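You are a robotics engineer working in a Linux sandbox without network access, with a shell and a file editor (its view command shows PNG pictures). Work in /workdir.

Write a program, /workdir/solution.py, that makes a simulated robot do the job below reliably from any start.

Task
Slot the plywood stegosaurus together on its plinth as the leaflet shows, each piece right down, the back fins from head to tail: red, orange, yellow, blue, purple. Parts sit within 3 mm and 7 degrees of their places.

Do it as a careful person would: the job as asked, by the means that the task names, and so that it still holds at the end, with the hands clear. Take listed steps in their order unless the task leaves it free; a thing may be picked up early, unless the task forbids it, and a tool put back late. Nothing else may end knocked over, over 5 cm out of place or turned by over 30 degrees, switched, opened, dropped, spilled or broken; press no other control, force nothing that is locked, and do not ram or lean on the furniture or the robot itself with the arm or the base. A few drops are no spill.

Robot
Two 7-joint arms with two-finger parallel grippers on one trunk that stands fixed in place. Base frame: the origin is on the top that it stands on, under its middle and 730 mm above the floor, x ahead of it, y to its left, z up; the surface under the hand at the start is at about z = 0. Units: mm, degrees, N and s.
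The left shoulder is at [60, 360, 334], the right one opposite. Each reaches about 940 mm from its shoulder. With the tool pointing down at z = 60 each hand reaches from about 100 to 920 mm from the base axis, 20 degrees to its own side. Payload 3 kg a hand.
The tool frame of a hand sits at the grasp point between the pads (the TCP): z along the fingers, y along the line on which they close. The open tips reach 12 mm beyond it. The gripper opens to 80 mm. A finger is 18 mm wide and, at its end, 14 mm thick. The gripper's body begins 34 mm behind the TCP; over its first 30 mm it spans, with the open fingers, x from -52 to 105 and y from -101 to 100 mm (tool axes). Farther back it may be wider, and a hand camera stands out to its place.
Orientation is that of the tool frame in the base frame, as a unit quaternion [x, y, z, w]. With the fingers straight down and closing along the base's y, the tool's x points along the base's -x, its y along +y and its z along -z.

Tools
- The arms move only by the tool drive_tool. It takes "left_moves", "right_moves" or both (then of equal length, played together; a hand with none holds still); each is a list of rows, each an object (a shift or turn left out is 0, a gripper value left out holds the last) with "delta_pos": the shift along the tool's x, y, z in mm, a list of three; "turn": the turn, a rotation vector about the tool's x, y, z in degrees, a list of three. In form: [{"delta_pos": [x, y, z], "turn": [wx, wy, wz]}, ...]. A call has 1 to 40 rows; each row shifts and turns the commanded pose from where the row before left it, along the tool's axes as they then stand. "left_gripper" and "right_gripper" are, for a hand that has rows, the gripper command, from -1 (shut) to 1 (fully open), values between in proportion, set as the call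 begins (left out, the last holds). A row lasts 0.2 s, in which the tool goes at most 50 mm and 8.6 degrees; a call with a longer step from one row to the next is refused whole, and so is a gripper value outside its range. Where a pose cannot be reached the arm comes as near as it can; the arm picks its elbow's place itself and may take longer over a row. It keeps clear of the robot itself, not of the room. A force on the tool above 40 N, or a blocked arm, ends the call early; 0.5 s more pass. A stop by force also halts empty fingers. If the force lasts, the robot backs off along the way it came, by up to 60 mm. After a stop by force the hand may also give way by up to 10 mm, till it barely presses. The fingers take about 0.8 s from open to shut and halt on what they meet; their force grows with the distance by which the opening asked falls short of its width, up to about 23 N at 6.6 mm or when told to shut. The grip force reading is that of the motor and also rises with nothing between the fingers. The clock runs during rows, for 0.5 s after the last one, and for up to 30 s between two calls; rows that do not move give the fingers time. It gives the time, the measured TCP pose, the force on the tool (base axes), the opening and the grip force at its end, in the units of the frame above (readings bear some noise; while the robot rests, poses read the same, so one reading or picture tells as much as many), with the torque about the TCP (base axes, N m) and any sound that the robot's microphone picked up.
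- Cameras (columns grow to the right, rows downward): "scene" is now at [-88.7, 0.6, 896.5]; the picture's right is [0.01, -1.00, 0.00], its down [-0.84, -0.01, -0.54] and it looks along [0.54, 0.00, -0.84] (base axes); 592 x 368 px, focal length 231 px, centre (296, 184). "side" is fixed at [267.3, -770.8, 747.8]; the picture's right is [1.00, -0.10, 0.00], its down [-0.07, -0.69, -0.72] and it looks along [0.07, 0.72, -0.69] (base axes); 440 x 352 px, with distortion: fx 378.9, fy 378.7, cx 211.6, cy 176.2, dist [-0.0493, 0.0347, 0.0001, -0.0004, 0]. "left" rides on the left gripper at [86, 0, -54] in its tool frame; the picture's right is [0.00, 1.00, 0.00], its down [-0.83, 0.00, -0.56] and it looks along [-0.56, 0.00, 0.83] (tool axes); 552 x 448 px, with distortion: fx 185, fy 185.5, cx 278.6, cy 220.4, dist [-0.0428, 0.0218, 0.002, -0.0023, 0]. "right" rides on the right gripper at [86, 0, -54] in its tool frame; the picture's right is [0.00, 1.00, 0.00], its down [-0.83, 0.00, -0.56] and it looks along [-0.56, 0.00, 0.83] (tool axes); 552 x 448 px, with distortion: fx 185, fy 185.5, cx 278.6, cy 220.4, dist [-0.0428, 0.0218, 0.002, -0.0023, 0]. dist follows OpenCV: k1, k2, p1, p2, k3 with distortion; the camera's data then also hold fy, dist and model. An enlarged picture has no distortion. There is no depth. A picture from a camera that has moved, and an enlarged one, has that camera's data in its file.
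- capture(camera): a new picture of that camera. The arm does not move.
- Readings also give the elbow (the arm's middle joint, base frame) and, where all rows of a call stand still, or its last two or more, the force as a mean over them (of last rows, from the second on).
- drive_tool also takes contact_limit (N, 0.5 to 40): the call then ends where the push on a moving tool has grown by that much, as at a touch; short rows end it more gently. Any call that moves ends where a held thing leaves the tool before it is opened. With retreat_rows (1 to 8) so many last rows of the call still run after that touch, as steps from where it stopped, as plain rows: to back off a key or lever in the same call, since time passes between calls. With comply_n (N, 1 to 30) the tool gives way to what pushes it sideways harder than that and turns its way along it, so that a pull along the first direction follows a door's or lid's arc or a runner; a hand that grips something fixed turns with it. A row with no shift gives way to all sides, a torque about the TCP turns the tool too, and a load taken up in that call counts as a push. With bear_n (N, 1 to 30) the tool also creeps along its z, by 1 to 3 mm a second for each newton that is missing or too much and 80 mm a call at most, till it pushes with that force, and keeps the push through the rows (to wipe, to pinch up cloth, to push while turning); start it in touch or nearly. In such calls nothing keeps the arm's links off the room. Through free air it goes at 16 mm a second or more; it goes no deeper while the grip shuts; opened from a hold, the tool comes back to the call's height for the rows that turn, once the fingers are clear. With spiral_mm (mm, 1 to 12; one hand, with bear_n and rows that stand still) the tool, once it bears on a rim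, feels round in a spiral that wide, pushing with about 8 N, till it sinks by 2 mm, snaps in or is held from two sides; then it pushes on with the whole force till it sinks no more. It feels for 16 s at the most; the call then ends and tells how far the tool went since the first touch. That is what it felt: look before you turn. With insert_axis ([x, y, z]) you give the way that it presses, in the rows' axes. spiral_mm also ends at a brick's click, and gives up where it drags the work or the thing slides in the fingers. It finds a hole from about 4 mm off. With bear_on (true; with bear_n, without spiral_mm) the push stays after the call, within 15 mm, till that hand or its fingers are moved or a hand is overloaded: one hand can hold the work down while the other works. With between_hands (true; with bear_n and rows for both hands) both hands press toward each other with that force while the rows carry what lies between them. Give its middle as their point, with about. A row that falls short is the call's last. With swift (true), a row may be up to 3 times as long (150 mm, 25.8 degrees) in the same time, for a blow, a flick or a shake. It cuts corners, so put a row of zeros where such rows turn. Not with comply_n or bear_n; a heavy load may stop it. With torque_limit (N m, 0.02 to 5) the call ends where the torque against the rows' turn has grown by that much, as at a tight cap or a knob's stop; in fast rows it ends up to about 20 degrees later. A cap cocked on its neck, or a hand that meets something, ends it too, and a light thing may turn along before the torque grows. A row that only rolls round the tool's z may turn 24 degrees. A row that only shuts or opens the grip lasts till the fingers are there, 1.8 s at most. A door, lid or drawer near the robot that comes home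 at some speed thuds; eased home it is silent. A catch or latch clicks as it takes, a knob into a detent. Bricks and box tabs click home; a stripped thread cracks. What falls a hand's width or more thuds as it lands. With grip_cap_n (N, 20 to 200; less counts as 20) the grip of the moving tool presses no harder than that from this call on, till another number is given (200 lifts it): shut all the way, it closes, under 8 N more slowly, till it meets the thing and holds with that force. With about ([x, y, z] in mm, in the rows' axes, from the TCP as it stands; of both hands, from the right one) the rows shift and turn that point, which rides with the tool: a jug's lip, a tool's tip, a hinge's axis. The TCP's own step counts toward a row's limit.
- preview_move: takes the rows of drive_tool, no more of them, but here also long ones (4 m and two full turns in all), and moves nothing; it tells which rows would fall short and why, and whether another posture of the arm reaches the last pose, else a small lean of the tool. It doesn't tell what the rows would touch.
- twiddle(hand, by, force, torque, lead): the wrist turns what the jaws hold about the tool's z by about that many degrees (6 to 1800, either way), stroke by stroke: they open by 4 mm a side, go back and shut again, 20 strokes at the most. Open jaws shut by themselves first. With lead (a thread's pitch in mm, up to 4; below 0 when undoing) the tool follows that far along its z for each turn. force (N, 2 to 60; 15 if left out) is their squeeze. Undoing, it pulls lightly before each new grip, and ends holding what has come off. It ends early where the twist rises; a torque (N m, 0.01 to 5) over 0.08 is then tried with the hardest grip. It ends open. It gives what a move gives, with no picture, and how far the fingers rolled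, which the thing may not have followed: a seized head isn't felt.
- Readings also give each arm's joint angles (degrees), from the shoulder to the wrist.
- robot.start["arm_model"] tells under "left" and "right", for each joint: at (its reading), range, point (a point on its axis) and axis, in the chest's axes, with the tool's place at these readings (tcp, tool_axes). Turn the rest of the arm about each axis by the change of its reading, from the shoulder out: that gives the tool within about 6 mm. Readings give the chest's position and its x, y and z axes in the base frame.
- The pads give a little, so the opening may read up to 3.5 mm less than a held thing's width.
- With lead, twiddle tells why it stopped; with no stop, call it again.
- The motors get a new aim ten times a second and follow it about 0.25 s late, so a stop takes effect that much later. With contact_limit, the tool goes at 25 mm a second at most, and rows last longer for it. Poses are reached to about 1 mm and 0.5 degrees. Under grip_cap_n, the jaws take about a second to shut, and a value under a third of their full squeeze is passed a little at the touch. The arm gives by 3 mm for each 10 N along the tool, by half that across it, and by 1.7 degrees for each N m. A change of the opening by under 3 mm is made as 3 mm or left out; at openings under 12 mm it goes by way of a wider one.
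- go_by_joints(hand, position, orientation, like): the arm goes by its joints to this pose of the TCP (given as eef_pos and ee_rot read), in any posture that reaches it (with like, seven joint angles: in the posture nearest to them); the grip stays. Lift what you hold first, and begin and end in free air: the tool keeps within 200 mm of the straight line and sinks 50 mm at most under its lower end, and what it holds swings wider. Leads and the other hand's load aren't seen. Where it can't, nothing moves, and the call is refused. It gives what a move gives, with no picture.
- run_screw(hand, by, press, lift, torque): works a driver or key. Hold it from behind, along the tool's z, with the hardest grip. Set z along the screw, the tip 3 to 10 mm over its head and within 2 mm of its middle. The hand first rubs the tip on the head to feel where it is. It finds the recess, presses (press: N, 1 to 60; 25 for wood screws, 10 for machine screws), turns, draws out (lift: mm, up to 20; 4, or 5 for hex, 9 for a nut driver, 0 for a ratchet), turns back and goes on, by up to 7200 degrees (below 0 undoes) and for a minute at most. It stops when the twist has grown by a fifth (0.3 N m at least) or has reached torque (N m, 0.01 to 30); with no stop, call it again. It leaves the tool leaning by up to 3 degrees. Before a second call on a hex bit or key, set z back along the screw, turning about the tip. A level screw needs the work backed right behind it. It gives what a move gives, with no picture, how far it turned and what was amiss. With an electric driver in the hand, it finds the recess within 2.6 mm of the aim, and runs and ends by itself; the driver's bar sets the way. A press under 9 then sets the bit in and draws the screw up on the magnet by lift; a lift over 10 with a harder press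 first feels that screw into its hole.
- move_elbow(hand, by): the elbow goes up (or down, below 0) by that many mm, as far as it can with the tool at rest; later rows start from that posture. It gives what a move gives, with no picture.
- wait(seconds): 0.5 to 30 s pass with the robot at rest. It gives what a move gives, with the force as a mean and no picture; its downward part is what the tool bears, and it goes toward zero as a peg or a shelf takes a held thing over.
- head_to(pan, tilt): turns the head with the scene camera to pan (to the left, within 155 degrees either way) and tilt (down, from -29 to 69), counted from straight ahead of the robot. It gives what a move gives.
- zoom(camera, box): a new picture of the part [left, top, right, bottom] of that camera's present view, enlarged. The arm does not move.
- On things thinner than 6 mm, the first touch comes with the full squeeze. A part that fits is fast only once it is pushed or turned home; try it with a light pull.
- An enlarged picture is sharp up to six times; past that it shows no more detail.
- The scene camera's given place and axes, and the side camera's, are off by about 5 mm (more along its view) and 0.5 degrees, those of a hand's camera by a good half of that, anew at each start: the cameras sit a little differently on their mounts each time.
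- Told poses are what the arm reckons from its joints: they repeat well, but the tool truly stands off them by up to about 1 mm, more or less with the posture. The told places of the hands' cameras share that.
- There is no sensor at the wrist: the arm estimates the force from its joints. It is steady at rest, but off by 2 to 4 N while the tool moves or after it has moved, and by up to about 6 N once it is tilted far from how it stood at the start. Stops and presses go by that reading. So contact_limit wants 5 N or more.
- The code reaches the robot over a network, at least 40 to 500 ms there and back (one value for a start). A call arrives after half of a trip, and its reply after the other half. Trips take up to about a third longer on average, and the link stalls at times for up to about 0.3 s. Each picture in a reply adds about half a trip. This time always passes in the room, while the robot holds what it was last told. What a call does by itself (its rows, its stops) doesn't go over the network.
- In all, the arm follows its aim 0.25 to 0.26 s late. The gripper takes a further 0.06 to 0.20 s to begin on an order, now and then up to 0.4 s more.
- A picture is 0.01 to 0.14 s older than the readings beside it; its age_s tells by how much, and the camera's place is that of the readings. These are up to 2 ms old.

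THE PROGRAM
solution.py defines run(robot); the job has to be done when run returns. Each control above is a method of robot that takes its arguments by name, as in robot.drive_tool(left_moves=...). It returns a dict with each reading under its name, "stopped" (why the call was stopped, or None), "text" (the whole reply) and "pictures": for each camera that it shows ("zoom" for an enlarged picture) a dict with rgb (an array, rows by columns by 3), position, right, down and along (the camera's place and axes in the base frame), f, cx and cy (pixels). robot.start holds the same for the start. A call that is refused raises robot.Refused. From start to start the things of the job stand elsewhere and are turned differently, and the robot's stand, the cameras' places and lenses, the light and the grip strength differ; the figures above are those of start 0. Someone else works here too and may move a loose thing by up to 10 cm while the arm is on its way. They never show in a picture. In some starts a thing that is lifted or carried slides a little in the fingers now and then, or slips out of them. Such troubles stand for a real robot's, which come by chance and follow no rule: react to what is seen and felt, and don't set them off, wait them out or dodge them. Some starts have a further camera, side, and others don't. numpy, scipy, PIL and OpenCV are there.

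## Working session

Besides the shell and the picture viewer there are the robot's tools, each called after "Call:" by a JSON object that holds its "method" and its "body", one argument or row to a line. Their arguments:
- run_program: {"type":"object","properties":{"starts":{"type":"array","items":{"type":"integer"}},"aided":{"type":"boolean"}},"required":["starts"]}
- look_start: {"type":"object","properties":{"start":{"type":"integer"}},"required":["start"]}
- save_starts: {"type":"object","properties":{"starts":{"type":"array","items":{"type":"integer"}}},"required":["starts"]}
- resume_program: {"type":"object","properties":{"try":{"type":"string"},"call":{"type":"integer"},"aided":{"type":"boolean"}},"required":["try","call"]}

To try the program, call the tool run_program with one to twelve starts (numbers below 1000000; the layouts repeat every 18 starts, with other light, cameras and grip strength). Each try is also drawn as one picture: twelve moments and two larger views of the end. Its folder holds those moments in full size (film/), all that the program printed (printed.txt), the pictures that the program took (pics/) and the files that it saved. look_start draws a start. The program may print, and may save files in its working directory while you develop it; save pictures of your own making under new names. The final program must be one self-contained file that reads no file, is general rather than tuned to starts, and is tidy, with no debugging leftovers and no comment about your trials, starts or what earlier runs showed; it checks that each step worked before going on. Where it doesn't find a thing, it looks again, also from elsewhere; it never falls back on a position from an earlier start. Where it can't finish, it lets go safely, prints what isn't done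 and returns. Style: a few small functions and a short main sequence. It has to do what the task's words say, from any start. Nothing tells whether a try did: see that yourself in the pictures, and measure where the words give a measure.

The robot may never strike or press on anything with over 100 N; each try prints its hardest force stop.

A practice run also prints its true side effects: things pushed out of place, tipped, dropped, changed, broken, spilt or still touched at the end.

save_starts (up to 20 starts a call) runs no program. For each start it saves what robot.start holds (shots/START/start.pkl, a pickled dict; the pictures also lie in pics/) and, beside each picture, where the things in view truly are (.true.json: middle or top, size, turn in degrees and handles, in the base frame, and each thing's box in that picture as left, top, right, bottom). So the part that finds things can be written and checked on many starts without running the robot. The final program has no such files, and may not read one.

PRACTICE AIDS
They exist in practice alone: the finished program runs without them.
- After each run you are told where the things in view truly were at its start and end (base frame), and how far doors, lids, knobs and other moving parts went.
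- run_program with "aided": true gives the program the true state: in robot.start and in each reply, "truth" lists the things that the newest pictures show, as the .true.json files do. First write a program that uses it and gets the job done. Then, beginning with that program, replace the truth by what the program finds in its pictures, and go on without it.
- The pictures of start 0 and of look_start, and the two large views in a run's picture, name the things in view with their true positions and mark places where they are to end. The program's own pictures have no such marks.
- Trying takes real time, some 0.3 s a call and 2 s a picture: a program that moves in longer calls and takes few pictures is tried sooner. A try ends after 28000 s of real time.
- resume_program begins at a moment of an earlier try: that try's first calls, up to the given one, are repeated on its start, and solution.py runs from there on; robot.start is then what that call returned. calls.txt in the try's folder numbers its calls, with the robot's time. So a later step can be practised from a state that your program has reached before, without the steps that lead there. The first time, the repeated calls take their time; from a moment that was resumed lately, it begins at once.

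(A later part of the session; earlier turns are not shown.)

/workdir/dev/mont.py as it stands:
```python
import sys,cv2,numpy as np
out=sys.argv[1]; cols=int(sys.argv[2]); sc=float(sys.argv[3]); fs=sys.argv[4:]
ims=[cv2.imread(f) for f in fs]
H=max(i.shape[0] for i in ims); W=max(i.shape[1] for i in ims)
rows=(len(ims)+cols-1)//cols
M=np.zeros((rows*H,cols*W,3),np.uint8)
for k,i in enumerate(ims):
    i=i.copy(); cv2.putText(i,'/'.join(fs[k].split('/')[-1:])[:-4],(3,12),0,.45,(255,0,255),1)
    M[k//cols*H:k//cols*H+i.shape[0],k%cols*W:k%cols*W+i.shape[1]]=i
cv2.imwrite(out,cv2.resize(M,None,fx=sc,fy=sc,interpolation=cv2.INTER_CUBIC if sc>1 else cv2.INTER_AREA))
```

```bash
cd /workdir; cat dev/p1_geometry.py; cat dev/p0_debug.py dev/p5_inject.py dev/build.sh dev/inj.sh
```

```text
"""Slots the plywood stegosaurus together: legs, body, then the fins from head to tail.

Every piece is a flat outline 9 mm thick. Its pose is found by laying that outline over
the pictures, in the rack, in the fingers and on the model. Poses are 4 x 4 matrices.
"""
from contextlib import suppress
from copy import copy
from functools import cache
from itertools import islice, product
from typing import NamedTuple

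import cv2
import numpy as np
from scipy.spatial import cKDTree
from scipy.spatial.transform import Rotation


class Trouble(Exception):
    """A step did not work out."""


class Lost(Exception):
    """Trying again will not help."""


# ---------------------------------------------------------------- poses

def shift(x=0.0, y=0.0, z=0.0):
    pose = np.eye(4)
    pose[:3, 3] = x, y, z
    return pose


def turn(x=0.0, y=0.0, z=0.0):
    """The turn by a rotation vector in degrees."""
    pose = np.eye(4)
    pose[:3, :3] = Rotation.from_rotvec([x, y, z], degrees=True).as_matrix()
    return pose


inv = np.linalg.inv
norm = np.linalg.norm


def put(pose, points):
    return np.asarray(points) @ pose[:3, :3].T + pose[:3, 3]


def offset(a, b):
    """The shift and the rotation vector that lead from pose a to pose b, in a's axes."""
    step = inv(a) @ b
    return step[:3, 3], Rotation.from_matrix(step[:3, :3]).as_rotvec(degrees=True)


def near(a, b, mm, degrees):
    moved, turned = offset(a, b)
    return norm(moved) < mm and norm(turned) < degrees


def yaw_of(pose):
    return np.degrees(np.arctan2(pose[1, 0], pose[0, 0]))


def raised(pose, mm):
    return shift(z=mm) @ pose


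def line(a, b, count=None):
    """Poses from a to b, which differ in place only."""
    step = (b - a)[:3, 3]
    return [shift(*(t * step)) @ a for t in np.linspace(0, 1, count or int(norm(step) / 7) + 2)]


# ---------------------------------------------------------------- shapes

class Solid:
    """A counter-clockwise outline in x and z, drawn out to y = -half and y = half."""

    def __init__(self, outline, half=4.5, colour=None, spacing=1.5, grooves=()):
        self.outline = np.array(outline, float)
        self.half, self.colour = half, colour
        self.sides = np.roll(self.outline, -1, 0) - self.outline
        x, z = self.outline.T
        self.corners = np.array([np.c_[x, np.full(len(x), y), z] for y in (-half, half)])
        self.normals = np.c_[self.sides[:, 1], 0 * x, -self.sides[:, 0]] / norm(self.sides, axis=1)[:, None]
        self.height = z.max()
        self.middle = np.array([0, 0, self.height / 2])
        self.radius = norm(self.corners - self.middle, axis=2).max()
        self.samples = np.concatenate([sample_edge(*edge, spacing) for edge in self._edges(grooves)])
        self.patches = np.array(list(self._patches()))
        self.origin = self.outline.min(0) - 30
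        free = np.ones((2 * (np.ptp(self.outline, axis=0)[::-1] + 60)).astype(int), np.uint8)
        cv2.fillPoly(free, [np.round(2 * (self.outline - self.origin)).astype(np.int32)], 0)
        self.field = np.subtract(*(cv2.distanceTransform(side, cv2.DIST_L2, 5) for side in (free, 1 - free))) / 2

    def _edges(self, grooves):
        """Each edge as its two ends and the normals of the two faces that meet in it."""
        for i, normal in enumerate(self.normals):
            for rim, y in zip(self.corners, (-1, 1)):
                yield rim[i], rim[(i + 1) % len(rim)], normal, (0, y, 0)
            yield *self.corners[:, i], normal, self.normals[i - 1]
        for rim in np.array(grooves, float):
            for a, b in zip(rim, np.roll(rim, -1, 0)):
                yield a, b, (0, 0, 1), np.cross((0, 0, 1), b - a) / norm(b - a)

    def _patches(self):
        """Bits of the surface, each as a point and its normal times its area."""
        contour = self.outline.astype(np.float32)
        cell = np.sqrt(cv2.contourArea(contour) / 50)
        low, high = self.outline.min(0) + cell / 2, self.outline.max(0)
        for x in np.arange(low[0], high[0], cell):
            for z in np.arange(low[1], high[1], cell):
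                if cv2.pointPolygonTest(contour, (x, z), False) > 0:
                    yield from (((x, s * self.half, z), (0, s * cell ** 2, 0)) for s in (-1, 1))
        across = max(2, round(2 * self.half / cell))
        for (x, z), side, normal in zip(self.outline, self.sides, self.normals):
            count = round(norm(side) / cell)
            for t in (np.arange(count) + 0.5) / max(count, 1):
                for y in self.half * ((2 * np.arange(across) + 1) / across - 1):
                    yield (x + t * side[0], y, z + t * side[1]), normal * norm(side) * 2 * self.half / count / across

    @cache
    def skin(self, spacing):
        """Points all over its surface."""
        rim = [start + t * side for start, side in zip(self.outline, self.sides)
               for t in np.linspace(0, 1, int(norm(side) / spacing) + 1, endpoint=False)]
        face = np.argwhere(self.field[::2 * spacing, ::2 * spacing] < -1)[:, ::-1] * spacing + self.origin
        levels = np.linspace(-self.half, self.half, int(2 * self.half / spacing) + 2)
        return np.array([(x, y, z) for x, z in rim for y in levels]
                        + [(x, y, z) for x, z in face for y in levels[[0, -1]]])

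    def distance(self, points):
        """How far points in its own frame lie outside it, up to some 30 mm."""
        cells = (2 * (points[..., ::2] - self.origin) + 0.5).clip(0, np.array(self.field.shape[::-1]) - 1).astype(int)
        flat, across = self.field[cells[..., 1], cells[..., 0]], abs(points[..., 1]) - self.half
        return np.where((flat > 0) & (across > 0), np.hypot(flat, across), np.maximum(flat, across))

    def hides(self, points, eye):
        """Which of the points it hides from the eye, both in its own frame."""
        ray = eye - points
        rise = np.where(abs(ray[:, 1:2]) < 1e-9, 1e-9, ray[:, 1:2])
        span = np.sort(([-self.half, self.half] - points[:, 1:2]) / rise, axis=1).clip(0, 1)
        flat = ray[:, None, ::2]
        to_corner = self.outline - points[:, None, ::2]
        scale = cross2(flat, self.sides) + 1e-12
        on_ray, on_side = cross2(to_corner, self.sides) / scale, cross2(to_corner, flat) / scale
        crossed = (on_side >= 0) & (on_side < 1) & (on_ray > span[:, :1])
        entered = (crossed & (on_ray < span[:, 1:])).any(1) | (crossed.sum(1) % 2 == 1)
        return entered & (span[:, 1] > span[:, 0])


def sample_edge(a, b, first, second, spacing):
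    length = norm(b - a)
    count = max(2, round(length / spacing))
    along = (np.arange(count) + 0.75) / (count + 0.5)
    return [(a + t * (b - a), (b - a) / length, first, second) for t in along]


def cross2(a, b):
    return a[..., 0] * b[..., 1] - a[..., 1] * b[..., 0]


def mirrored(half):
    return half + [(-x, z) for x, z in half[::-1] if x]


def notch(x, bottom, mouth):
    """A 9.7 mm slot with an eased mouth, cut down from above or up from below."""
    s = np.sign(mouth - bottom)
    wall = [(6.85, mouth), (4.85, mouth - 3 * s), (4.85, bottom)]
    return [(x + s * u, z) for u, z in mirrored(wall)]


def fin(colour, scale):
    lobe = [(scale * x, 14 + scale * z) for x, z in ((38.1, 22.4), (28, 53.7), (7.7, 33.4), (0, 17.9))]
    return Solid(notch(0, 14, 0) + mirrored([(19, 0), (20, 14)] + lobe), colour=colour)


FIN_SCALES = {'red': 0.7, 'orange': 0.86, 'yellow': 1.0, 'blue': 0.93, 'purple': 0.77}
BACK_SLOTS = [(-84, 49, 65), (-42, 68, 84), (0, 74, 90), (42, 68, 84), (84, 49, 65)]
BACK = [notch(*slot) for slot in BACK_SLOTS]
LEG = Solid(mirrored([(8, 50), (17, 38), (17, 0), (38.5, 0), (40, 1.5), (40, 50), (34, 80), (22, 99),
                      (6.85, 99), (4.85, 96), (4.85, 79)]), colour='teal')
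BODY = Solid([(-165, 17), (-158, 9), (-105, 13), (-75, 0), *notch(-50, 20, 0), *notch(50, 20, 0), (75, 0),
              (105, 14), (140, 25), (170, 44), (135, 41), (108, 51), *BACK[4], (63, 77), *BACK[3], (21, 89),
              *BACK[2], (-21, 89), *BACK[1], (-63, 77), *BACK[0], (-108, 51), (-128, 37), (-160, 28)],
             colour='green', spacing=2)
PLINTH = Solid([(-120, 0), (120, 0), (120, 30), (-120, 30)], half=65, colour='slate', spacing=2.5,
               grooves=[[(x - 4.87, -40.5, 30), (x + 4.87, -40.5, 30), (x + 4.87, 40.5, 30), (x - 4.87, 40.5, 30)]
                        for x in (-50, 50)])
PADS = Solid([(-9, -5.9), (9, -5.9), (9, 8.95), (-9, 8.95)], half=49.5, colour='slate', spacing=0.4)
PADS.samples = np.array([(p, along, *normals) for p, along, *normals in PADS.samples
                         if (42 < abs(p[1]) < 47.5 and p[0] * p[2] > 0) or (abs(along[2]) and -4.5 < p[2] < 7)])
FINGER = Solid([(0.3, -7), (8, -36), (30, -36), (30, -22), (16, -4), (16, 13), (0.3, 13)], half=10, spacing=50)
PALM = Solid([(-19, -100), (19, -100), (19, -33), (-19, -33)], half=102, spacing=50)

SOLIDS = {'front legs': LEG, 'hind legs': LEG, 'body': BODY, **{c: fin(c, k) for c, k in FIN_SCALES.items()}}
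LEG_FLOOR = 16
BODY_FLOOR = LEG_FLOOR + 79 - 20
SEATS = {'front legs': shift(-50, 0, LEG_FLOOR) @ turn(z=90), 'hind legs': shift(50, 0, LEG_FLOOR) @ turn(z=90),
         'body': shift(z=BODY_FLOOR),
         **{c: shift(x, 0, BODY_FLOOR + z - 14) @ turn(z=90) for c, (x, z, _) in zip(FIN_SCALES, BACK_SLOTS)}}
RACK_FLOOR, RACK_TOP = 12, 24

RACKS = {solid: Solid(mirrored([(x, 0), (x, RACK_TOP)]), half=30, spacing=50)
         for solid, x in zip(SOLIDS.values(), (50, 50, 80, 35, 35, 35, 35, 35))}

TIP = Solid([(0, -6), (9, -9), (14, -20), (14, -34), (26.5, -34), (26.5, -21), (14, -4), (14, 9.5), (0, 9.5)], half=9.3)
HAND = [Solid(mirrored([(31, -100), (31, -60), (19, -55), (19, -34)]), half=102, spacing=50),
        Solid([(-54, -80), (105, -80), (105, -38), (-54, -40)], half=19, spacing=50),
        Solid(mirrored([(46, -190), (46, -100)]), half=46, spacing=50)]


def box_round(pose, solid, margin):
    return put(pose, solid.corners).reshape(-1, 1, 3) + margin * np.array(list(product((-1, 1), repeat=3)))


def hand_parts(tool, gap):
    return [(TIP, tool @ turn(z=a) @ shift(gap / 2)) for a in (90, -90)] + [(part, tool) for part in HAND]


@cache
def hand_skin(gap):
    return np.concatenate([put(pose, part.skin(5 if part is TIP else 9)) for part, pose in hand_parts(np.eye(4), gap)])


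def clearance(points, poses, things, top=0.0):
    """For each of the poses, how far the points that ride with it stay off the things and the top, up to 25 mm."""
    poses, points = np.reshape(poses, (-1, 4, 4)), points.astype(np.float32)
    least = np.minimum((poses[:, 2, :3] @ points.T + poses[:, 2, 3:]).min(1) - top, 25)
    span = norm(points, axis=1).max()
    for solid, place in things:
        local = (inv(place) @ poses).astype(np.float32)
        close = np.flatnonzero((norm(local[:, :3, 3] - solid.middle, axis=1) < span + solid.radius + 25) & (least > -9))
        for part in np.array_split(close, len(close) // 200 + 1):
            moved = points @ local[part, :3, :3].transpose(0, 2, 1) + local[part, None, :3, 3]
            least[part] = np.minimum(least[part], solid.distance(moved).min(1))
    return least

# DEBUG
import time,pickle,warnings
warnings.simplefilter('ignore')
_RAW=False
_ALL={**SOLIDS,'plinth':PLINTH,'finger':FINGER,'palm':PALM,'tip':TIP,**{f'hand{i}':h for i,h in enumerate(HAND)},**{f'rack{i}':h for i,h in enumerate(RACKS.values())}}
def _name(s): return next(k for k,v in _ALL.items() if v is s)
_init=View.__init__
def _i(self,picture,white,*a):
    self.picture={k:v for k,v in picture.items()}; self.white=white; _init(self,picture,white,*a)
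View.__init__=_i
np.set_printoptions(suppress=True, linewidth=200, precision=2)
_LOG = open('log.txt', 'w'); _N = [0]
def log(*a):
    print(*[round(float(x), 2) if isinstance(x, (float, np.floating)) else x for x in a], file=_LOG, flush=True)
def six(p): return np.r_[p[:3,3],Rotation.from_matrix(p[:3,:3]).as_euler('xyz',degrees=True)]
def keep(view,items,raw=False):
    sc=1
    im=np.clip(170*np.clip(view.image,0,9)**.8,0,255).astype(np.uint8)[:448,:,::-1].copy()
    for it in items:
        solid,pose=it[:2]; e=Edges(view,solid,pose,.5,*it[2:])
        if not len(e.weights): continue
        for q,w,m,k in zip(view.project(put(pose,e.points)),e.weights/(e.lengths+1e-9),e.misses(pose),e.scale):
            cv2.circle(im,(int(q[0]+.5),int(q[1]+.5)),1,(255,255,255) if w>.1 and abs(m)<.8+.25*k else (255,0,255),-1)
    _N[0]+=1
    if _RAW or raw: pickle.dump(dict(picture=view.picture,white=view.white,pose=view.pose,blockers=[(_name(s),p) for s,p in view.blockers],items=[(_name(i[0]),*i[1:]) for i in items]),open(f'k{_N[0]:03d}.pkl','wb'))
    cv2.imwrite(f'k{_N[0]:03d}.jpg',im[::-1,::-1]); print(f'      (k{_N[0]})',file=_LOG,flush=True)

# INJECT
import zlib
ONLY_BODY = MOVE = MOVEP = DEFER = SHOVE = FACE = 0
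_run = run
def run(robot):
    rng = np.random.default_rng(zlib.crc32(robot.start['pictures']['scene']['rgb'].tobytes()))
    plan = {n: rng.choice(MODES) for n in SOLIDS if rng.random() < CHANCE.get(n, CHANCE['*'])}
    log('PLAN', plan)
    state = {}
    def drop(b, mode):
        if b.held and plan.get(b.held) == mode:
            del plan[b.held]
            log('INJECT', b.held, mode, b.arm.pose[:3, 3])
            if mode == 'slide':
                b.arm.slide(b.arm.aim); b.grasp = b.grasp._replace(tool=b.grasp.tool @ shift(1, 0, -1.5) @ turn(y=rng.choice((-6, 6)))); return
            b.arm.grip(14); b.arm.slide(b.arm.aim); b.arm.grip(0); b.arm.slide(b.arm.aim)
            raise Trouble('injected drop')
    carry, sight, swing, rise = Builder.carry, Builder.sight, Arm.swing, Builder.rise
    def c(self, name):
        state['b'] = self; drop(self, 'top')
        if plan.get(self.held) == 'tip':
            self.arm.slide(shift(rng.uniform(-10, 60) * (name == 'body'), rng.uniform(-80, 80), 0) @ self.arm.aim @ turn(x=rng.choice((-30, 30)))); drop(self, 'tip')
        if plan.get(self.held) == 'flat':
            self.travel(self.arm, [shift(rng.uniform(490, 520), self.plinth[1, 3] - rng.uniform(150, 250), 200) @ turn(z=rng.uniform(-15, 15)) @ shift(*-self.arm.aim[:3, 3]) @ self.arm.aim @ turn(x=rng.choice((-30, 30)))]); drop(self, 'flat')
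        if plan.get(self.held) == 'far':
            spot = shift(self.plinth[0, 3] + rng.uniform(270, 340), self.plinth[1, 3] - rng.uniform(50, 400), 200) @ turn(z=rng.uniform(-40, 40)) @ turn(x=rng.choice((-25, 25))) @ DOWN
            self.travel(self.arm, [spot, raised(spot, -90)]) and self.arm.slide(raised(spot, -90)); drop(self, 'far')
        pass; state['carry'] = True
        try: return carry(self, name)
        finally: state['carry'] = False
    def sw(self, posture):
        b = state.get('b')
        if state.get('carry') and self is b.arm and plan.get(b.held) == 'way':
            swing(self, self.posture + rng.uniform(.3, 1) * (posture - self.posture)); drop(b, 'way')
        return swing(self, posture)
    def s(self, name, flip, reach):
        drop(self, 'seat' if reach > 3 else 'low')
        if reach > 3: drop(self, 'slide')
        if reach > 3 and name != 'body' and rng.random() < FACE: self.check_face()
        return sight(self, name, flip, reach)
    def r(self, arm):
        if arm is self.arm and self.held and plan.get(self.held) == 'lift':
            goal = self.above(arm.aim, self.held, self.grasp)
            arm.slide(raised(arm.aim, rng.uniform(.2, 1) * (goal - arm.aim)[2, 3])); drop(self, 'lift')
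        return rise(self, arm)
    options, shoved = Builder.options, set()
    defer = {n for n in FIN_SCALES if rng.random() < DEFER}
    def o(self, name):
        if name in defer:
            defer.remove(name); log('INJECT defer', name); raise Lost('deferred')
        if name in self.lifted and name not in shoved and self.loose[name][2, 2] < .9 and rng.random() < SHOVE:
            shoved.add(name); log('INJECT shove', name); return []
        return options(self, name)
    Builder.options = o
    pick, moved = Builder.pick, set()
    def jolt(c):
        a = rng.uniform(0, 360); return shift(*c[:2]) @ turn(z=a) @ shift(rng.uniform(30, 100)) @ turn(z=-a + rng.uniform(-10, 10)) @ shift(*-c[:2])
    def p(self, name):
        if name not in moved and rng.random() < MOVE:
            group = [n for n in SOLIDS if (n in FIN_SCALES and name in FIN_SCALES) or SOLIDS[n] is SOLIDS[name]]
            j = jolt(self.loose[name][:3, 3]); log('INJECT move', name, (j @ self.loose[name] - self.loose[name])[:2, 3])
            for n in group:
                if n in self.loose: self.loose[n] = j @ self.loose[n]
                self.racks[n] = self.racks[n][0], j @ self.racks[n][1]
        moved.add(name)
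        pick(self, name)
        if rng.random() < MOVEP:
            j = jolt(self.plinth[:3, 3]); log('INJECT plinth', (j @ self.plinth - self.plinth)[:2, 3]); self.plinth = j @ self.plinth
    Builder.pick = p
    fit_in = Builder.fit_in
    def f(self, name):
        state['n'] = state.get('n', 0) + (name == 'body')
        if ONLY_BODY and (name in FIN_SCALES or state['n'] > ONLY_BODY): raise SystemExit
        return fit_in(self, name)
    Builder.fit_in = f
    Builder.carry, Builder.sight, Arm.swing, Builder.rise = c, s, sw, r
    with suppress(SystemExit): _run(robot)
cd /workdir; cat dev/p1_geometry.py dev/p2_vision.py dev/p3_arm.py dev/p4_work.py dev/p0_debug.py > solution.py; python -c "import ast;ast.parse(open('solution.py').read())"
cd /workdir; sh dev/build.sh && cat dev/p5_inject.py >> solution.py && echo "$1" >> solution.py && python -c "import solution" && rm -f log.txt; date
```

```bash
cd /workdir; sed -n 715,775p runs/046_start91/calls.txt | cut -c1-420; cat runs/046_start91/printed.txt | head -40
```

```text
715 969.6 s zoom
716 971.7 s drive_tool
717 972.9 s wait
718 973.0 s zoom
719 974.7 s drive_tool
720 975.8 s wait
721 975.9 s zoom
722 978.0 s drive_tool
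723 979.1 s wait
724 979.2 s zoom
725 998.6 s drive_tool
726 998.7 s preview_move
727 1000.4 s go_by_joints
728 1001.9 s go_by_joints
729 1003.6 s go_by_joints
730 1003.7 s preview_move
731 1004.5 s drive_tool
732 1004.6 s preview_move
733 1008.1 s preview_move
734 1015.8 s preview_move
735 1015.9 s preview_move
736 1018.2 s go_by_joints
737 1019.6 s go_by_joints
738 1021.0 s go_by_joints
739 1023.3 s go_by_joints
740 1024.8 s go_by_joints
741 1026.3 s go_by_joints
742 1026.4 s preview_move
743 1028.0 s drive_tool
744 1029.4 s drive_tool
745 1038.8 s drive_tool
746 1039.6 s drive_tool
747 1040.4 s drive_tool
748 1041.2 s drive_tool
749 1043.2 s drive_tool
750 1046.7 s drive_tool
751 1047.5 s drive_tool
752 1048.7 s drive_tool
753 1049.8 s wait
754 1050.6 s drive_tool
755 1052.2 s drive_tool
756 1053.6 s drive_tool
757 1054.4 s drive_tool
758 1054.5 s preview_move
759 1056.5 s go_by_joints
760 1058.2 s go_by_joints
761 1060.0 s go_by_joints
762 1061.5 s go_by_joints
763 1062.9 s go_by_joints
764 1064.4 s go_by_joints
765 1065.9 s go_by_joints
766 1066.0 s preview_move
767 1066.8 s drive_tool
768 1066.9 s preview_move
769 1067.0 s preview_move
770 1069.0 s go_by_joints
771 1070.8 s go_by_joints
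772 1070.9 s preview_move
773 1071.7 s drive_tool
774 1072.5 s drive_tool
775 1073.6 s wait
Setback red - it slipped out of the fingers
Setback purple - it slipped out of the fingers
Setback purple - the fingers missed it
Setback purple - the right arm was stopped on its way (stopped (right hand): the held thing left the tool; the commanded pose is now the measured one)
Setback purple - it had to be shoved into the open
Setback purple - its seat is not where it was seen
Setback purple - its seat is not where it was seen
Setback purple - its seat is not where it was seen
Setback purple - its seat is not where it was seen
Setback purple - its seat is not where it was seen
Setback purple - its seat is not where it was seen
Setback purple - the left hand did not get there (stopped in row 36 (left hand): the force on the tool changed by as much as was asked; the commanded pose now lies on the row's line, as far along as the tool got)
Setback purple - the right hand did not get there (stopped in row 31 (right hand): the force on the tool changed by as much as was asked; the commanded pose now lies on the row's line, as far along as the tool got)
Setback purple - the right hand did not get there (stopped in row 35 (right hand): the force on the tool changed by as much as was asked; the commanded pose now lies on the row's line, as far along as the tool got)
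Setback purple - the fingers missed it
The purple fin has to wait: the fingers missed it
Setback front legs - it slipped out of the fingers
Setback front legs - it is not where it was seen
Setback front legs - its seat is not where it was seen
Setback front legs - its seat is not where it was seen
Setback front legs - its seat is not where it was seen
Setback front legs - its seat is not where it was seen
Setback front legs - its seat is not where it was seen
Setback front legs - its seat is not where it was seen
Setback front legs - its seat is not where it was seen
Setback front legs - its seat is not where it was seen
Setback front legs - its seat is not where it was seen
Setback front legs - its seat is not where it was seen
Setback front legs - its seat is not where it was seen
Setback front legs - its seat is not where it was seen
Giving up: its seat is not where it was seen
Setback - the left arm was stopped on its way (stopped (left hand): the held thing left the tool; the commanded pose is now the measured one)
Not seated: front legs, hind legs, body, red, orange, yellow, blue, purple
```

```bash
cd /workdir; ls runs | tail -30; cat runs/045_start90/printed.txt | head -60; grep -n -i "stopp\|force" runs/045_start90/calls.txt | cut -c1-300 | head -40
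```

```text
042_start71
042_start75
043_start67
043_start72
043_start73
043_start74
043_start76
043_start77
043_start78
043_start79
043_start80
043_start81
043_start82
043_start83
045_start67
046_start84
046_start85
046_start86
046_start87
046_start88
046_start89
046_start90
046_start91
046_start92
046_start93
046_start94
046_start95
047_start91
048_start91
049_start91cat: runs/045_start90/printed.txt: No such file or directory
grep: runs/045_start90/calls.txt: No such file or directory
```

```bash
cd /workdir; cat runs/046_start90/printed.txt | cut -c1-250; ls runs/046_start90 runs/046_start90/film; ls runs/046_start90/pics | sed -n '1,400p' | grep png | tr '\n' ' ' | cut -c1-3000; sed -n 400,470p runs/046_start90/calls.txt | tr '\n' ';'
```

```text
Setback red - it slipped out of the fingers
Setback red - the fingers missed it
Setback red - the fingers missed it
Setback red - it is not where it was seen
Setback red - it slipped out of the fingers
The red fin has to wait: it is nowhere to be seen
Setback yellow - it is not where it was seen
The red fin has to wait: no hand gets at it
The red fin has to wait: no hand gets at it
Not seated: red
runs/046_start90:
calls.txt
film
film.png
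pics
printed.txt
solution.py

runs/046_start90/film:
00_0s.png
01_49s.png
02_104s.png
03_153s.png
04_241s.png
05_374s.png
06_573s.png
07_744s.png
08_918s.png
09_1073s.png
10_1323s.png
11_1573s.png
000_left.png 000_right.png 000_scene.png 000_side.png 002_zoom.png 017_zoom.png 021_zoom.png 033_zoom.png 036_zoom.png 038_zoom.png 053_zoom.png 063_zoom.png 071_zoom.png 079_zoom.png 098_zoom.png 1001_zoom.png 1004_zoom.png 1007_zoom.png 1014_zoom.png 1017_zoom.png 102_zoom.png 1031_zoom.png 1040_zoom.png 1042_zoom.png 1045_zoom.png 1047_zoom.png 1060_zoom.png 1063_zoom.png 1071_zoom.png 1075_zoom.png 1088_zoom.png 1095_zoom.png 1097_zoom.png 1100_zoom.png 1102_zoom.png 1115_zoom.png 1118_zoom.png 1127_zoom.png 1130_zoom.png 1142_zoom.png 1149_zoom.png 114_zoom.png 1151_zoom.png 1154_zoom.png 1156_zoom.png 1167_zoom.png 1170_zoom.png 1179_zoom.png 1182_zoom.png 1185_zoom.png 1188_zoom.png 1196_zoom.png 1199_zoom.png 1206_zoom.png 1207_zoom.png 1208_zoom.png 1217_zoom.png 1220_zoom.png 1229_zoom.png 1232_zoom.png 123_zoom.png 1242_zoom.png 1245_zoom.png 125_zoom.png 1263_zoom.png 1266_zoom.png 1276_zoom.png 1282_zoom.png 129_zoom.png 1305_zoom.png 1308_zoom.png 1311_zoom.png 1314_zoom.png 131_zoom.png 1336_zoom.png 1339_zoom.png 1342_zoom.png 1345_zoom.png 148_zoom.png 152_zoom.png 159_zoom.png 163_zoom.png 175_zoom.png 185_zoom.png 187_zoom.png 191_zoom.png 193_zoom.png 204_zoom.png 207_zoom.png 217_zoom.png 220_zoom.png 232_zoom.png 240_zoom.png 242_zoom.png 245_zoom.png 248_zoom.png 262_zoom.png 265_zoom.png 274_zoom.png 277_zoom.png 301_zoom.png 305_zoom.png 314_zoom.png 317_zoom.png 320_zoom.png 324_zoom.png 344_zoom.png 347_zoom.png 361_zoom.png 372_zoom.png 382_zoom.png 385_zoom.png 404_zoom.png 414_zoom.png 423_zoom.png 426_zoom.png 448_zoom.png 457_zoom.png 460_zoom.png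 501_zoom.png 509_zoom.png 512_zoom.png 515_zoom.png 518_zoom.png 535_zoom.png 538_zoom.png 546_zoom.png 549_zoom.png 553_zoom.png 556_zoom.png 574_zoom.png 577_zoom.png 597_zoom.png 601_zoom.png 609_zoom.png 612_zoom.png 615_zoom.png 618_zoom.png 629_zoom.png 632_zoom.png 663_zoom.png 666_zoom.png 682_zoom.png 688_zoom.png 694_zoom.png 703_zoom.png 709_zoom.png 710_zoom.png 711_zoom.png 720_zoom.png 723_zoom.png 732_zoom.png 735_zoom.png 746_zoom.png 749_zoom.png 759_zoom.png 762_zoom.png 765_zoom.png 768_zoom.png 786_zoom.png 790_zoom.png 811_zoom.png 814_zoom.png 824_zoom.png 827_zoom.png 843_zoom.png 846_zoom.png 856_zoom.png 859_zoom.png 877_zoom.png 881_zoom.png 884_zoom.png 887_zoom.png 902_zoom.png 905_zoom.png 919_zoom.png 922_zoom.png 935_zoom.png 943_zoom.png 945_zoom.png 948_zoom.png 950_zoom.png 963_zoom.png 966_zoom.png 977_zoom.png 987_zoom.png 990_zoom.png 998_zoom.png 
400 497.7 s preview_move;401 498.6 s go_by_joints;402 498.8 s preview_move;403 499.6 s drive_tool;404 500.6 s wait;405 500.7 s zoom;406 501.1 s preview_move;407 501.2 s preview_move;408 502.8 s go_by_joints;409 504.5 s go_by_joints;410 504.6 s preview_move;411 505.4 s drive_tool;412 506.2 s drive_tool;413 507.2 s wait;414 507.3 s zoom;415 508.9 s drive_tool;416 510.0 s wait;417 510.1 s zoom;418 511.2 s drive_tool;419 512.1 s drive_tool;420 512.9 s drive_tool;421 516.0 s drive_tool;422 516.7 s drive_tool;423 518.5 s drive_tool;424 519.7 s drive_tool;425 520.8 s wait;426 522.2 s drive_tool;427 522.3 s preview_move;428 524.0 s go_by_joints;429 525.7 s go_by_joints;430 525.8 s preview_move;431 526.6 s drive_tool;432 526.7 s preview_move;433 526.8 s preview_move;434 526.9 s preview_move;435 527.0 s preview_move;436 527.1 s preview_move;437 527.2 s preview_move;438 528.9 s go_by_joints;439 530.4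 s go_by_joints;440 532.0 s go_by_joints;441 533.6 s go_by_joints;442 533.7 s preview_move;443 534.5 s drive_tool;444 543.0 s drive_tool;445 544.0 s drive_tool;446 545.6 s drive_tool;447 548.0 s drive_tool;448 549.0 s drive_tool;449 549.7 s preview_move;450 551.4 s go_by_joints;451 553.0 s go_by_joints;452 553.1 s preview_move;453 553.9 s drive_tool;454 554.6 s drive_tool;455 555.7 s wait;456 555.8 s zoom;457 557.9 s preview_move;458 558.0 s preview_move;459 559.0 s go_by_joints;460 559.0 s preview_move;461 559.8 s drive_tool;462 560.6 s drive_tool;463 561.7 s wait;464 561.8 s zoom;465 563.8 s drive_tool;466 564.9 s wait;467 565.0 s zoom;468 566.6 s drive_tool;469 567.7 s wait;470 567.8 s zoom;
```

```bash
cd /workdir; cat dev/p2_vision.py
```

```text
# ---------------------------------------------------------------- vision

PAINTS = {'red': (2, 11, 0.45), 'orange': (22, 8, 0.64), 'yellow': (46, 11, 0.66), 'green': (104, 42, 0.28),
          'teal': (172, 22, 0.25), 'blue': (228, 12, 0.40), 'purple': (290, 42, 0.28)}


def frame_of(picture):
    pose = shift(*picture['position'])
    pose[:3, :3] = Rotation.from_matrix([picture[k] for k in ('right', 'down', 'along')]).as_matrix().T
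    return pose


def white_of(picture):
    """The colour of the bare top and walls as this camera shows it."""
    pixels = picture['rgb'].reshape(-1, 3).astype(float)
    low, high = pixels.min(1), pixels.max(1)
    pale = pixels[(low > np.percentile(low, 55)) & (high < 245) & (low > 0.6 * high)]
    return np.median(pale / pale.mean(1, keepdims=True), 0) * np.median(pale)


def lookup(image, spots):
    spots = spots.astype(np.float32)
    return cv2.remap(image, spots[..., 0], spots[..., 1], cv2.INTER_LINEAR)


class View:
    """A picture, the place it was taken from, and the solids known to stand in the way."""

    def __init__(self, picture, white, pose, blockers=()):
        self.pose, self.blockers = pose, list(blockers)
        self.focal, self.centre = picture['f'], np.array([picture['cx'], picture['cy']]) - 0.5
        self.image = cv2.GaussianBlur((picture['rgb'] / white).astype(np.float32), (0, 0), 0.7)
        self.size = np.array(self.image.shape[1::-1])
        self.hsv = cv2.cvtColor(cv2.GaussianBlur(self.image, (0, 0), 0.6), cv2.COLOR_RGB2HSV)
        self.masks = {}

    def project(self, points):
        local = put(inv(self.pose), points)
        return local[..., :2] / np.maximum(local[..., 2:], 1) * self.focal + self.centre

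    def mask(self, colour):
        if colour not in self.masks:
            hue, saturation, value = cv2.split(self.hsv)
            if colour == 'slate':
                red, _, blue = cv2.split(cv2.blur(self.image, (3, 3)))
                hit = (saturation * value < 0.15) & ((value < 0.45) | (value < 0.75) & (blue > 1.05 * red))
            else:
                middle, width, least = PAINTS[colour]
                off_hue = abs((hue - middle + 180) % 360 - 180)
                hit = (off_hue < width) & (saturation > least) & (saturation * value > 0.04)
            self.masks[colour] = hit.astype(np.float32)
        return self.masks[colour]

    def without(self, solid):
        """The same view for measuring a solid that was taken as standing in the way."""
        view = copy(self)
        view.blockers = [blocker for blocker in self.blockers if blocker[0] is not solid]
        return view

    def account_for(self, things):
        """Takes known things as standing in the way, and their colour as explained."""
        self.blockers += things
        for solid, pose in self.blockers:
            if solid is LEG and (put(inv(self.pose) @ pose, solid.corners)[..., 2] > 20).all():
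                border = int(4 * self.focal / norm(self.pose[:3, 3] - pose[:3, 3])) + 2
                for rim in self.project(put(pose, solid.corners)).astype(np.int32):
                    cv2.fillPoly(self.mask(solid.colour), [rim], 0.3)
                    cv2.polylines(self.mask(solid.colour), [rim], True, 0.3, border)

    def shows(self, points, blockers=()):
        spots = self.project(points)
        shown = ((spots > 4) & (spots < self.size - 5)).all(1)
        for solid, pose in (*self.blockers, *blockers):
            back = inv(pose)
            shown[shown] = ~solid.hides(put(back, points[shown]), put(back, self.pose[:3, 3]))
        return shown


class Edges:
    """The edges of a solid at a pose, and where a view shows them within so many mm of there."""

    def __init__(self, view, solid, pose, reach, floor=-np.inf):
        eye = put(inv(pose), view.pose[:3, 3])
        points, along, first, second = solid.samples.transpose(1, 0, 2)
        facing = [np.sum((eye - points) * normal, 1) > 0 for normal in (first, second)]
        outer = facing[0] != facing[1]
        keep = (outer | (facing[0] & (np.sum(first * second, 1) < 0.96))) & (put(pose, points)[:, 2] > floor)
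        outside = put(pose, points + 0.1 * (first + second))
        keep[keep] = view.shows(outside[keep], [(solid, pose)])
        behind = eye + 4 * (points + 0.4 * (first + second) - eye)[keep]
        self.view, self.points, self.outer = view, points[keep], outer[keep] & ~solid.hides(behind, eye)
        self.scale = view.focal / norm(eye - self.points, axis=1)
        self.spots = view.project(put(pose, self.points))
        tangents = view.project(put(pose, self.points + 0.1 * along[keep])) - self.spots
        self.lengths = (norm(tangents, axis=1) / 0.1 / self.scale).clip(0, 1)
        self.normals = tangents[:, ::-1] * (1, -1) / (norm(tangents, axis=1)[:, None] + 1e-9)
        self.normals *= np.sign(np.sum((view.project(outside[keep]) - self.spots) * self.normals, 1))[:, None]
        self.weights = np.zeros(0)
        if keep.any():
            self.reach = float(np.clip(reach * np.median(self.scale), 1.5, 45))
            self._seek(view.mask(solid.colour))

    def _seek(self, mask):
        steps = np.arange(-np.ceil(self.reach) - 3, np.ceil(self.reach) + 3.1, 0.5)
        lines = self.spots[:, None] + steps[:, None] * self.normals[:, None]
        aside = self.normals[:, None, ::-1] * (1, -1)
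        profile = sum(lookup(self.view.image, lines + k * aside) for k in (-1.5, 0, 1.5)) / 3
        paint = lookup(mask, lines)
        slope = norm(profile[:, 6:-4] - profile[:, 4:-6], axis=2)
        before, top, after = slope[:, :-2], slope[:, 1:-1], slope[:, 2:]
        inner, outer = paint[:, 1:-11], paint[:, 11:-1]
        peaks = top * (top >= after) * (top > before) * inner
        likely = np.where(self.outer[:, None], 1 - 0.85 * outer, outer) * np.exp(-(steps[6:-6] / self.reach) ** 2)
        best = np.arange(len(top)), (np.sqrt(peaks) * likely).argmax(1)
        bend = np.minimum(before - 2 * top + after, -1e-6)[best]
        found = steps[6:-6][best[1]] + (0.25 * (before - after)[best] / bend).clip(-0.5, 0.5)
        self.credit = 1 - 0.5 * outer[best]
        self.spots = self.spots + found[:, None] * self.normals
        self.weights = ((peaks * (likely > 0.01))[best] / 0.08 - 0.15).clip(0, 1) * self.lengths

    def misses(self, pose):
        return np.sum((self.view.project(put(pose, self.points)) - self.spots) * self.normals, 1)

    def support(self, pose):
        """The share of the outline that the picture bears out, in the direction where that is least."""
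        close = (abs(self.misses(pose)) < 0.8 + 0.25 * self.scale) & (self.weights > 0.1 * self.lengths)
        angles = np.radians(np.arange(0, 180, 10))
        shares = (self.normals @ [np.cos(angles), np.sin(angles)]) ** 2 * (self.lengths * self.outer)[:, None]
        return ((close * self.credit @ shares + 2) / (shares.sum(0) + 2)).min() * min(1, close.sum() / 30)


def nudge(step):
    return shift(*step[:3]) @ turn(*step[3:])


def fit(views, solid, guess, spread, reach=4.0, floor=-np.inf, start=None):
    """The pose near the guess that lays the solid's edges on those seen, and its support.

    The spread tells how far the guess may be off: in mm along, and degrees about, the solid's axes.
    """
    pose, spread = guess if start is None else start, np.array(spread, float)
    for reach in np.maximum(reach * np.array([1, 0.7, 0.45, 0.25, 0.12, 0]), 0.5):
        seen = [edges for edges in (Edges(v, solid, pose, reach, floor) for v in views) if edges.weights.sum() > 5]
        if not seen:
            return guess, 0.0
        for _ in range(3):
            normal, pull = np.diag(spread ** -2), np.concatenate(offset(guess, pose)) / spread ** 2
            for edges in seen:
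                miss = edges.misses(pose)
                slope = np.array([edges.misses(pose @ nudge(step)) - miss for step in 0.01 * np.eye(6)]) / 0.01
                noise = 0.25 * edges.reach
                weights = edges.weights / (1 + (miss / noise) ** 2) / (2 * noise ** 2)
                normal, pull = normal + slope * weights @ slope.T, pull + slope @ (weights * miss)
            pose = pose @ nudge(-np.linalg.solve(normal, pull))
    return pose, max(edges.support(pose) for edges in seen)


def agreement(view, solid, pose):
    """How much of the solid's edges the view shows just where they should be."""
    edges = Edges(view, solid, pose, 0.5)
    return np.sum(edges.weights * (abs(edges.misses(pose)) < 1))


def best_of(fits, views, solid):
    """The fit that the views agree with most; poor support counts against it."""
    return max(fits, key=lambda result: min(1, result[1] + 0.3) * sum(agreement(v, solid, result[0]) for v in views))


def around(step, axes='xy'):
    """No shift, and shifts by a step either way along these axes."""
    return sorted(set(product(*((-step, 0, step) if axis in axes else (0,) for axis in 'xyz'))))


def settle(views, solid, guess, spread, reach, steps, floor=-np.inf):
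    """The fit that the views bear out best, of those begun at these steps from the guess."""
    fits = [fit(views, solid, guess, spread, reach, floor, guess @ shift(*step)) for step in steps]
    return best_of(fits, views, solid)


def cover(view, solid, poses, floor):
    """For each pose, the solid's area in the picture that has its colour, less the rest of that area."""
    points, faces = solid.patches.transpose(1, 0, 2).astype(np.float32)
    local = (inv(view.pose) @ poses).astype(np.float32)
    spots = points @ local[:, :3, :3].transpose(0, 2, 1) + local[:, None, :3, 3]
    depth = np.maximum(spots[..., 2], 20)
    area = -np.einsum('mkj,mkj->mk', faces @ local[:, :3, :3].transpose(0, 2, 1), spots) / depth ** 3
    area *= (area > 0) & (poses[:, 2, :3] @ points.T + poses[:, 2, 3:] > floor)
    others = sum(view.mask(colour) for colour in PAINTS if colour != solid.colour)
    worth = 2 * view.mask(solid.colour) - 1 + 0.6 * others
    return np.sum(area * lookup(worth, spots[..., :2] / depth[..., None] * view.focal + view.centre), 1)


def band(view, solid, poses, _floor):
    """The same for a solid seen edge-on: how well its width, row by row, is that of the coloured band."""
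    rows = np.arange(3, view.size[1] - 3, 5)
    local = inv(poses) @ view.pose
    across = (inv(view.pose) @ poses[0])[:3, 1]
    down = (rows - view.centre[1]) / view.focal
    rays = np.c_[-(across[1] * down + across[2]) / across[0], down, np.ones(len(rows))]
    columns = (rays[:, :1] + np.linspace(-0.16, 0.16, 321)) * view.focal + view.centre[0]
    seen = lookup(view.mask(solid.colour), np.stack([columns, rows[:, None] + 0 * columns], 2)).sum(1) / 1000
    flat = (rays @ local[:, :3, :3].transpose(0, 2, 1))[:, :, None, ::2].astype(np.float32)
    to_corner = (solid.outline - local[:, None, None, 0:3:2, 3]).astype(np.float32)
    scale = cross2(flat, solid.sides.astype(np.float32)) + 1e-9
    depth, on_side = cross2(to_corner, solid.sides) / scale, cross2(to_corner, flat) / scale
    width = 2 * solid.half / np.where((on_side >= 0) & (on_side < 1) & (depth > 0), depth, np.inf).min(2)
    shown = (width > 0) | (seen > 0)
    return np.sum(shown / (1 + abs(width - seen) / 0.01), 1) / np.maximum(shown.sum(1), 1)


def search(view, solid, poses, spread, floor=-np.inf, rate=cover):
    """Fits the solid from the most promising of many poses; gives (pose, support), the best first."""
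    if not len(poses):
        return []
    scores = np.concatenate([rate(view, solid, part, floor) for part in np.array_split(poses, len(poses) // 500 + 1)])
    marks = solid.radius * np.array([(0.7, 0, 0.7, 1 / solid.radius), (-0.7, 0, 0.7, 1 / solid.radius)])
    ends, found = poses @ marks.T, []
    while len(found) < 6 and scores.max() > 0:
        best = scores.argmax()
        found.append(fit([view], solid, poses[best], spread, max(4, solid.radius / 15), floor))
        scores[norm(ends - ends[best], axis=1).max(1) < 0.12 * solid.radius] = 0
    return sorted(found, key=lambda result: -result[1])


def placings(view, solid, stance, low, high, turns):
    """Poses of the solid in a stance all over a patch of the top, wherever its colour is near."""
    step = max(3, solid.radius / 20)
    x, y = np.meshgrid(np.arange(low[0], high[0], step), np.arange(low[1], high[1], step))
    core = put(stance, solid.middle)
    places = np.stack([x, y, np.full(x.shape, core[2])], 2)
    size = int(12 * view.focal / norm(view.pose[:3, 3] - places.mean((0, 1)))) | 1
    places = places[lookup(cv2.blur(view.mask(solid.colour), (size, size)), view.project(places)) > 0.2]
    poses = np.array([turn(z=yaw) @ shift(*-core) @ stance for yaw in turns]) + np.zeros((len(places), 1, 4, 4))
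    poses[:, :, :3, 3] += places[:, None]
    return poses.reshape(-1, 4, 4)


def stains(view, solid, spot, leaflet_y):
    """Places near a spot of the top where the view shows much of the solid's colour, the likeliest first.

    Places far off and to the left of leaflet_y are left out: the leaflet shows the same colours.
    """
    reach = np.arange(-420, 421, 3)
    places = np.stack([*np.meshgrid(spot[0] + reach, spot[1] + reach), np.full((len(reach),) * 2, 20)], 2)
    size = int(solid.radius / 3) | 1
    share = cv2.blur((lookup(view.mask(solid.colour), view.project(places)) > 0.5).astype(np.float32), (size, size))
    share *= np.exp(-(norm(places[..., :2] - spot[:2], axis=2) / 450) ** 2)
    share *= (places[..., 0] > -110) & (places[..., 0] < np.where(places[..., 1] > leaflet_y, 560, 740))
    found = []
    while len(found) < 2 and share.max() > 0.05:
        found.append((share.max(), places.reshape(-1, 3)[share.argmax()]))
        share[norm(places - found[-1][1], axis=2) < solid.radius + 40] = 0
    return found


def scatter(views, solid, spot, rng):
    """Turns and middles of the solid at random, wherever the views agree on its colour near the spot."""
    reach = solid.radius + 70
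    cloud = rng.uniform((-reach, -reach, 0), (reach, reach, 210), (400, 500, 3)) + (*spot[:2], 0)
    votes = sum(lookup(view.mask(solid.colour), view.project(cloud)) for view in views)
    cloud = cloud[votes >= np.sort(votes, None)[-60] - 0.2]
    turns = Rotation.concatenate([Rotation.random(2500, random_state=rng), Rotation.from_euler(
        'xz', np.c_[rng.choice((-90, 90), 1500), rng.uniform(0, 360, 1500)], degrees=True)])
    places = rng.choice(cloud, len(turns))
    return turns, places + turns.apply(solid.middle - rng.choice(solid.patches[:, 0], len(turns)))


def rated(views, solid, turns, middles):
    """The poses with these turns and middles, lifted out of the top, and how well each covers the solid's colour."""
    poses = np.tile(np.eye(4), (len(turns), 1, 1))
    poses[:, :3, :3], poses[:, :3, 3] = turns.as_matrix(), middles - turns.apply(solid.middle)
    poses[:, 2, 3] = np.maximum(poses[:, 2, 3], -(poses[:, 2, :3] @ solid.corners.reshape(-1, 3).T).min(1))
    return poses, sum(cover(view, solid, poses, -np.inf) for view in views)


def tumble(views, solid, spot, guesses):
    """The pose at which the views show a solid that lies or leans any way near the spot, or is as guessed."""
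    rng, tilt = np.random.default_rng(0), 40 / max(solid.radius, 40)
    turns, middles = scatter(views, solid, spot, rng)
    best = np.argsort(-rated(views, solid, turns, middles)[1])[:60]
    for count, scale in zip((60, 50, 40, 30, 24, 18, 14, 12, 10, 10), np.geomspace(0.25, 0.025, 10)):
        parents = np.repeat(best[:count], 40)
        noise = scale * rng.normal(size=(len(parents), 6)) * (np.arange(len(parents)) % 40 > 0)[:, None]
        turns = turns[parents] * Rotation.from_rotvec(noise[:, :3] * (1, tilt, tilt))
        middles = middles[parents] + 25 * noise[:, 3:]
        poses, scores = rated(views, solid, turns, middles)
        best = scores.reshape(count, 40).argmax(1) + 40 * np.arange(count)
        best = best[np.argsort(-scores[best])]
    flips = [poses[best[0]] @ shift(*solid.middle) @ turn(*axis) @ shift(*-solid.middle) for axis in 180 * np.eye(3)]
    fits = [fit(views, solid, pose, (6,) * 6, 4) for pose in (*poses[best[:5]], *flips, *guesses)]
    return fit(views, solid, best_of(fits, views, solid)[0], (6,) * 6, 2)


class Camera:
    """Takes enlarged pictures of chosen places, from the head or from a hand."""

    def __init__(self, robot, name, arm=None):
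        self.robot, self.name, self.arm = robot, name, arm
        self.lens = robot.start['pictures'][name]
        self.white = white_of(self.lens)
        self.told = self.mount = inv(self.carrier()) @ frame_of(self.lens)

    def carrier(self):
        return self.arm.pose if self.arm else np.eye(4)

    def look(self, points=None, blockers=()):
        """A view of the points, or of everything."""
        size = np.array(self.lens['rgb'].shape[1::-1])
        low, high = 0 * size, size
        if self.arm:
            self.arm.note(self.robot.wait(seconds=0.5))
        if points is not None:
            local = put(inv(self.carrier() @ self.mount), np.reshape(points, (-1, 3)))
            spots = local[:, :2] / np.maximum(local[:, 2:], 10) * self.lens['f'] + (self.lens['cx'], self.lens['cy'])
            low, high = (spots.min(0) - 10).clip(0, size - 60), (spots.max(0) + 10).clip(60, size)
        picture = self.robot.zoom(camera=self.name, box=[int(v) for v in (*low, *high)])['pictures']['zoom']
        if self.arm:
            self.arm.pose[:3, :3] = (frame_of(picture) @ inv(self.told))[:3, :3]
            fingers = [(FINGER, self.arm.pose @ turn(z=a) @ shift(self.arm.gap / 2)) for a in (90, -90)]
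            blockers = [*blockers, *fingers, (PALM, self.arm.pose)]
        else:
            self.mount = frame_of(picture)
        return View(picture, self.white, self.carrier() @ self.mount, blockers)

    def calibrate(self):
        """Finds how the camera truly sits on the hand from how it shows the open pads against the bare wall."""
        views, rest = [], self.arm.aim
        for lean in (45, 30):
            self.arm.slide(rest @ turn(y=-lean))
            views.append(self.look(box_round(self.arm.pose, PADS, 8)))
            views[-1].pose, views[-1].blockers = self.mount, []
        self.arm.slide(rest)
        pads, support = settle(views, PADS, np.eye(4), (4, 4, 4, 0.3, 0.05, 0.3), 4, around(5, 'xyz'))
        log('  pads', support)  #D
        if support > 0.7:
            self.mount = inv(pads) @ self.mount
```

```bash
cd /workdir; P=runs/046_start90/pics; python dev/mont.py /tmp/m.png 4 0.8 $P/372_zoom.png $P/382_zoom.png $P/385_zoom.png $P/404_zoom.png $P/414_zoom.png $P/423_zoom.png $P/426_zoom.png $P/448_zoom.png $P/457_zoom.png $P/460_zoom.png $P/501_zoom.png $P/509_zoom.png; sed -n 335,402p runs/046_start90/calls.txt | tr '\n' ';' | sed 's/ s / /g; s/drive_tool/D/g; s/preview_move/P/g; s/go_by_joints/G/g'
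```

```text
335 422.4 G;336 423.8 G;337 425.2 G;338 425.2 P;339 426.0 D;340 426.8 D;341 427.9 wait;342 428.1 zoom;343 429.2 D;344 430.2 wait;345 430.3 zoom;346 431.4 D;347 432.4 D;348 433.2 D;349 435.8 D;350 437.7 D;351 439.4 D;352 440.4 D;353 442.6 D;354 444.4 D;355 445.4 D;356 445.4 P;357 447.1 G;358 448.7 G;359 450.3 G;360 450.4 P;361 451.1 D;362 452.2 wait;363 452.3 zoom;364 459.8 P;365 459.8 P;366 461.4 G;367 462.7 G;368 464.2 G;369 464.2 P;370 465.1 D;371 466.2 wait;372 466.3 zoom;373 466.7 P;374 466.8 P;375 468.4 G;376 470.0 G;377 470.1 P;378 470.8 D;379 471.6 D;380 472.7 wait;381 472.8 zoom;382 473.9 D;383 474.9 wait;384 475.0 zoom;385 476.1 D;386 477.1 D;387 477.9 D;388 480.8 D;389 481.6 D;390 483.4 D;391 484.7 D;392 485.8 wait;393 487.2 D;394 487.3 P;395 489.0 G;396 490.6 G;397 490.7 P;398 491.5 D;399 497.6 P;400 497.7 P;401 498.6 G;402 498.8 P;
```

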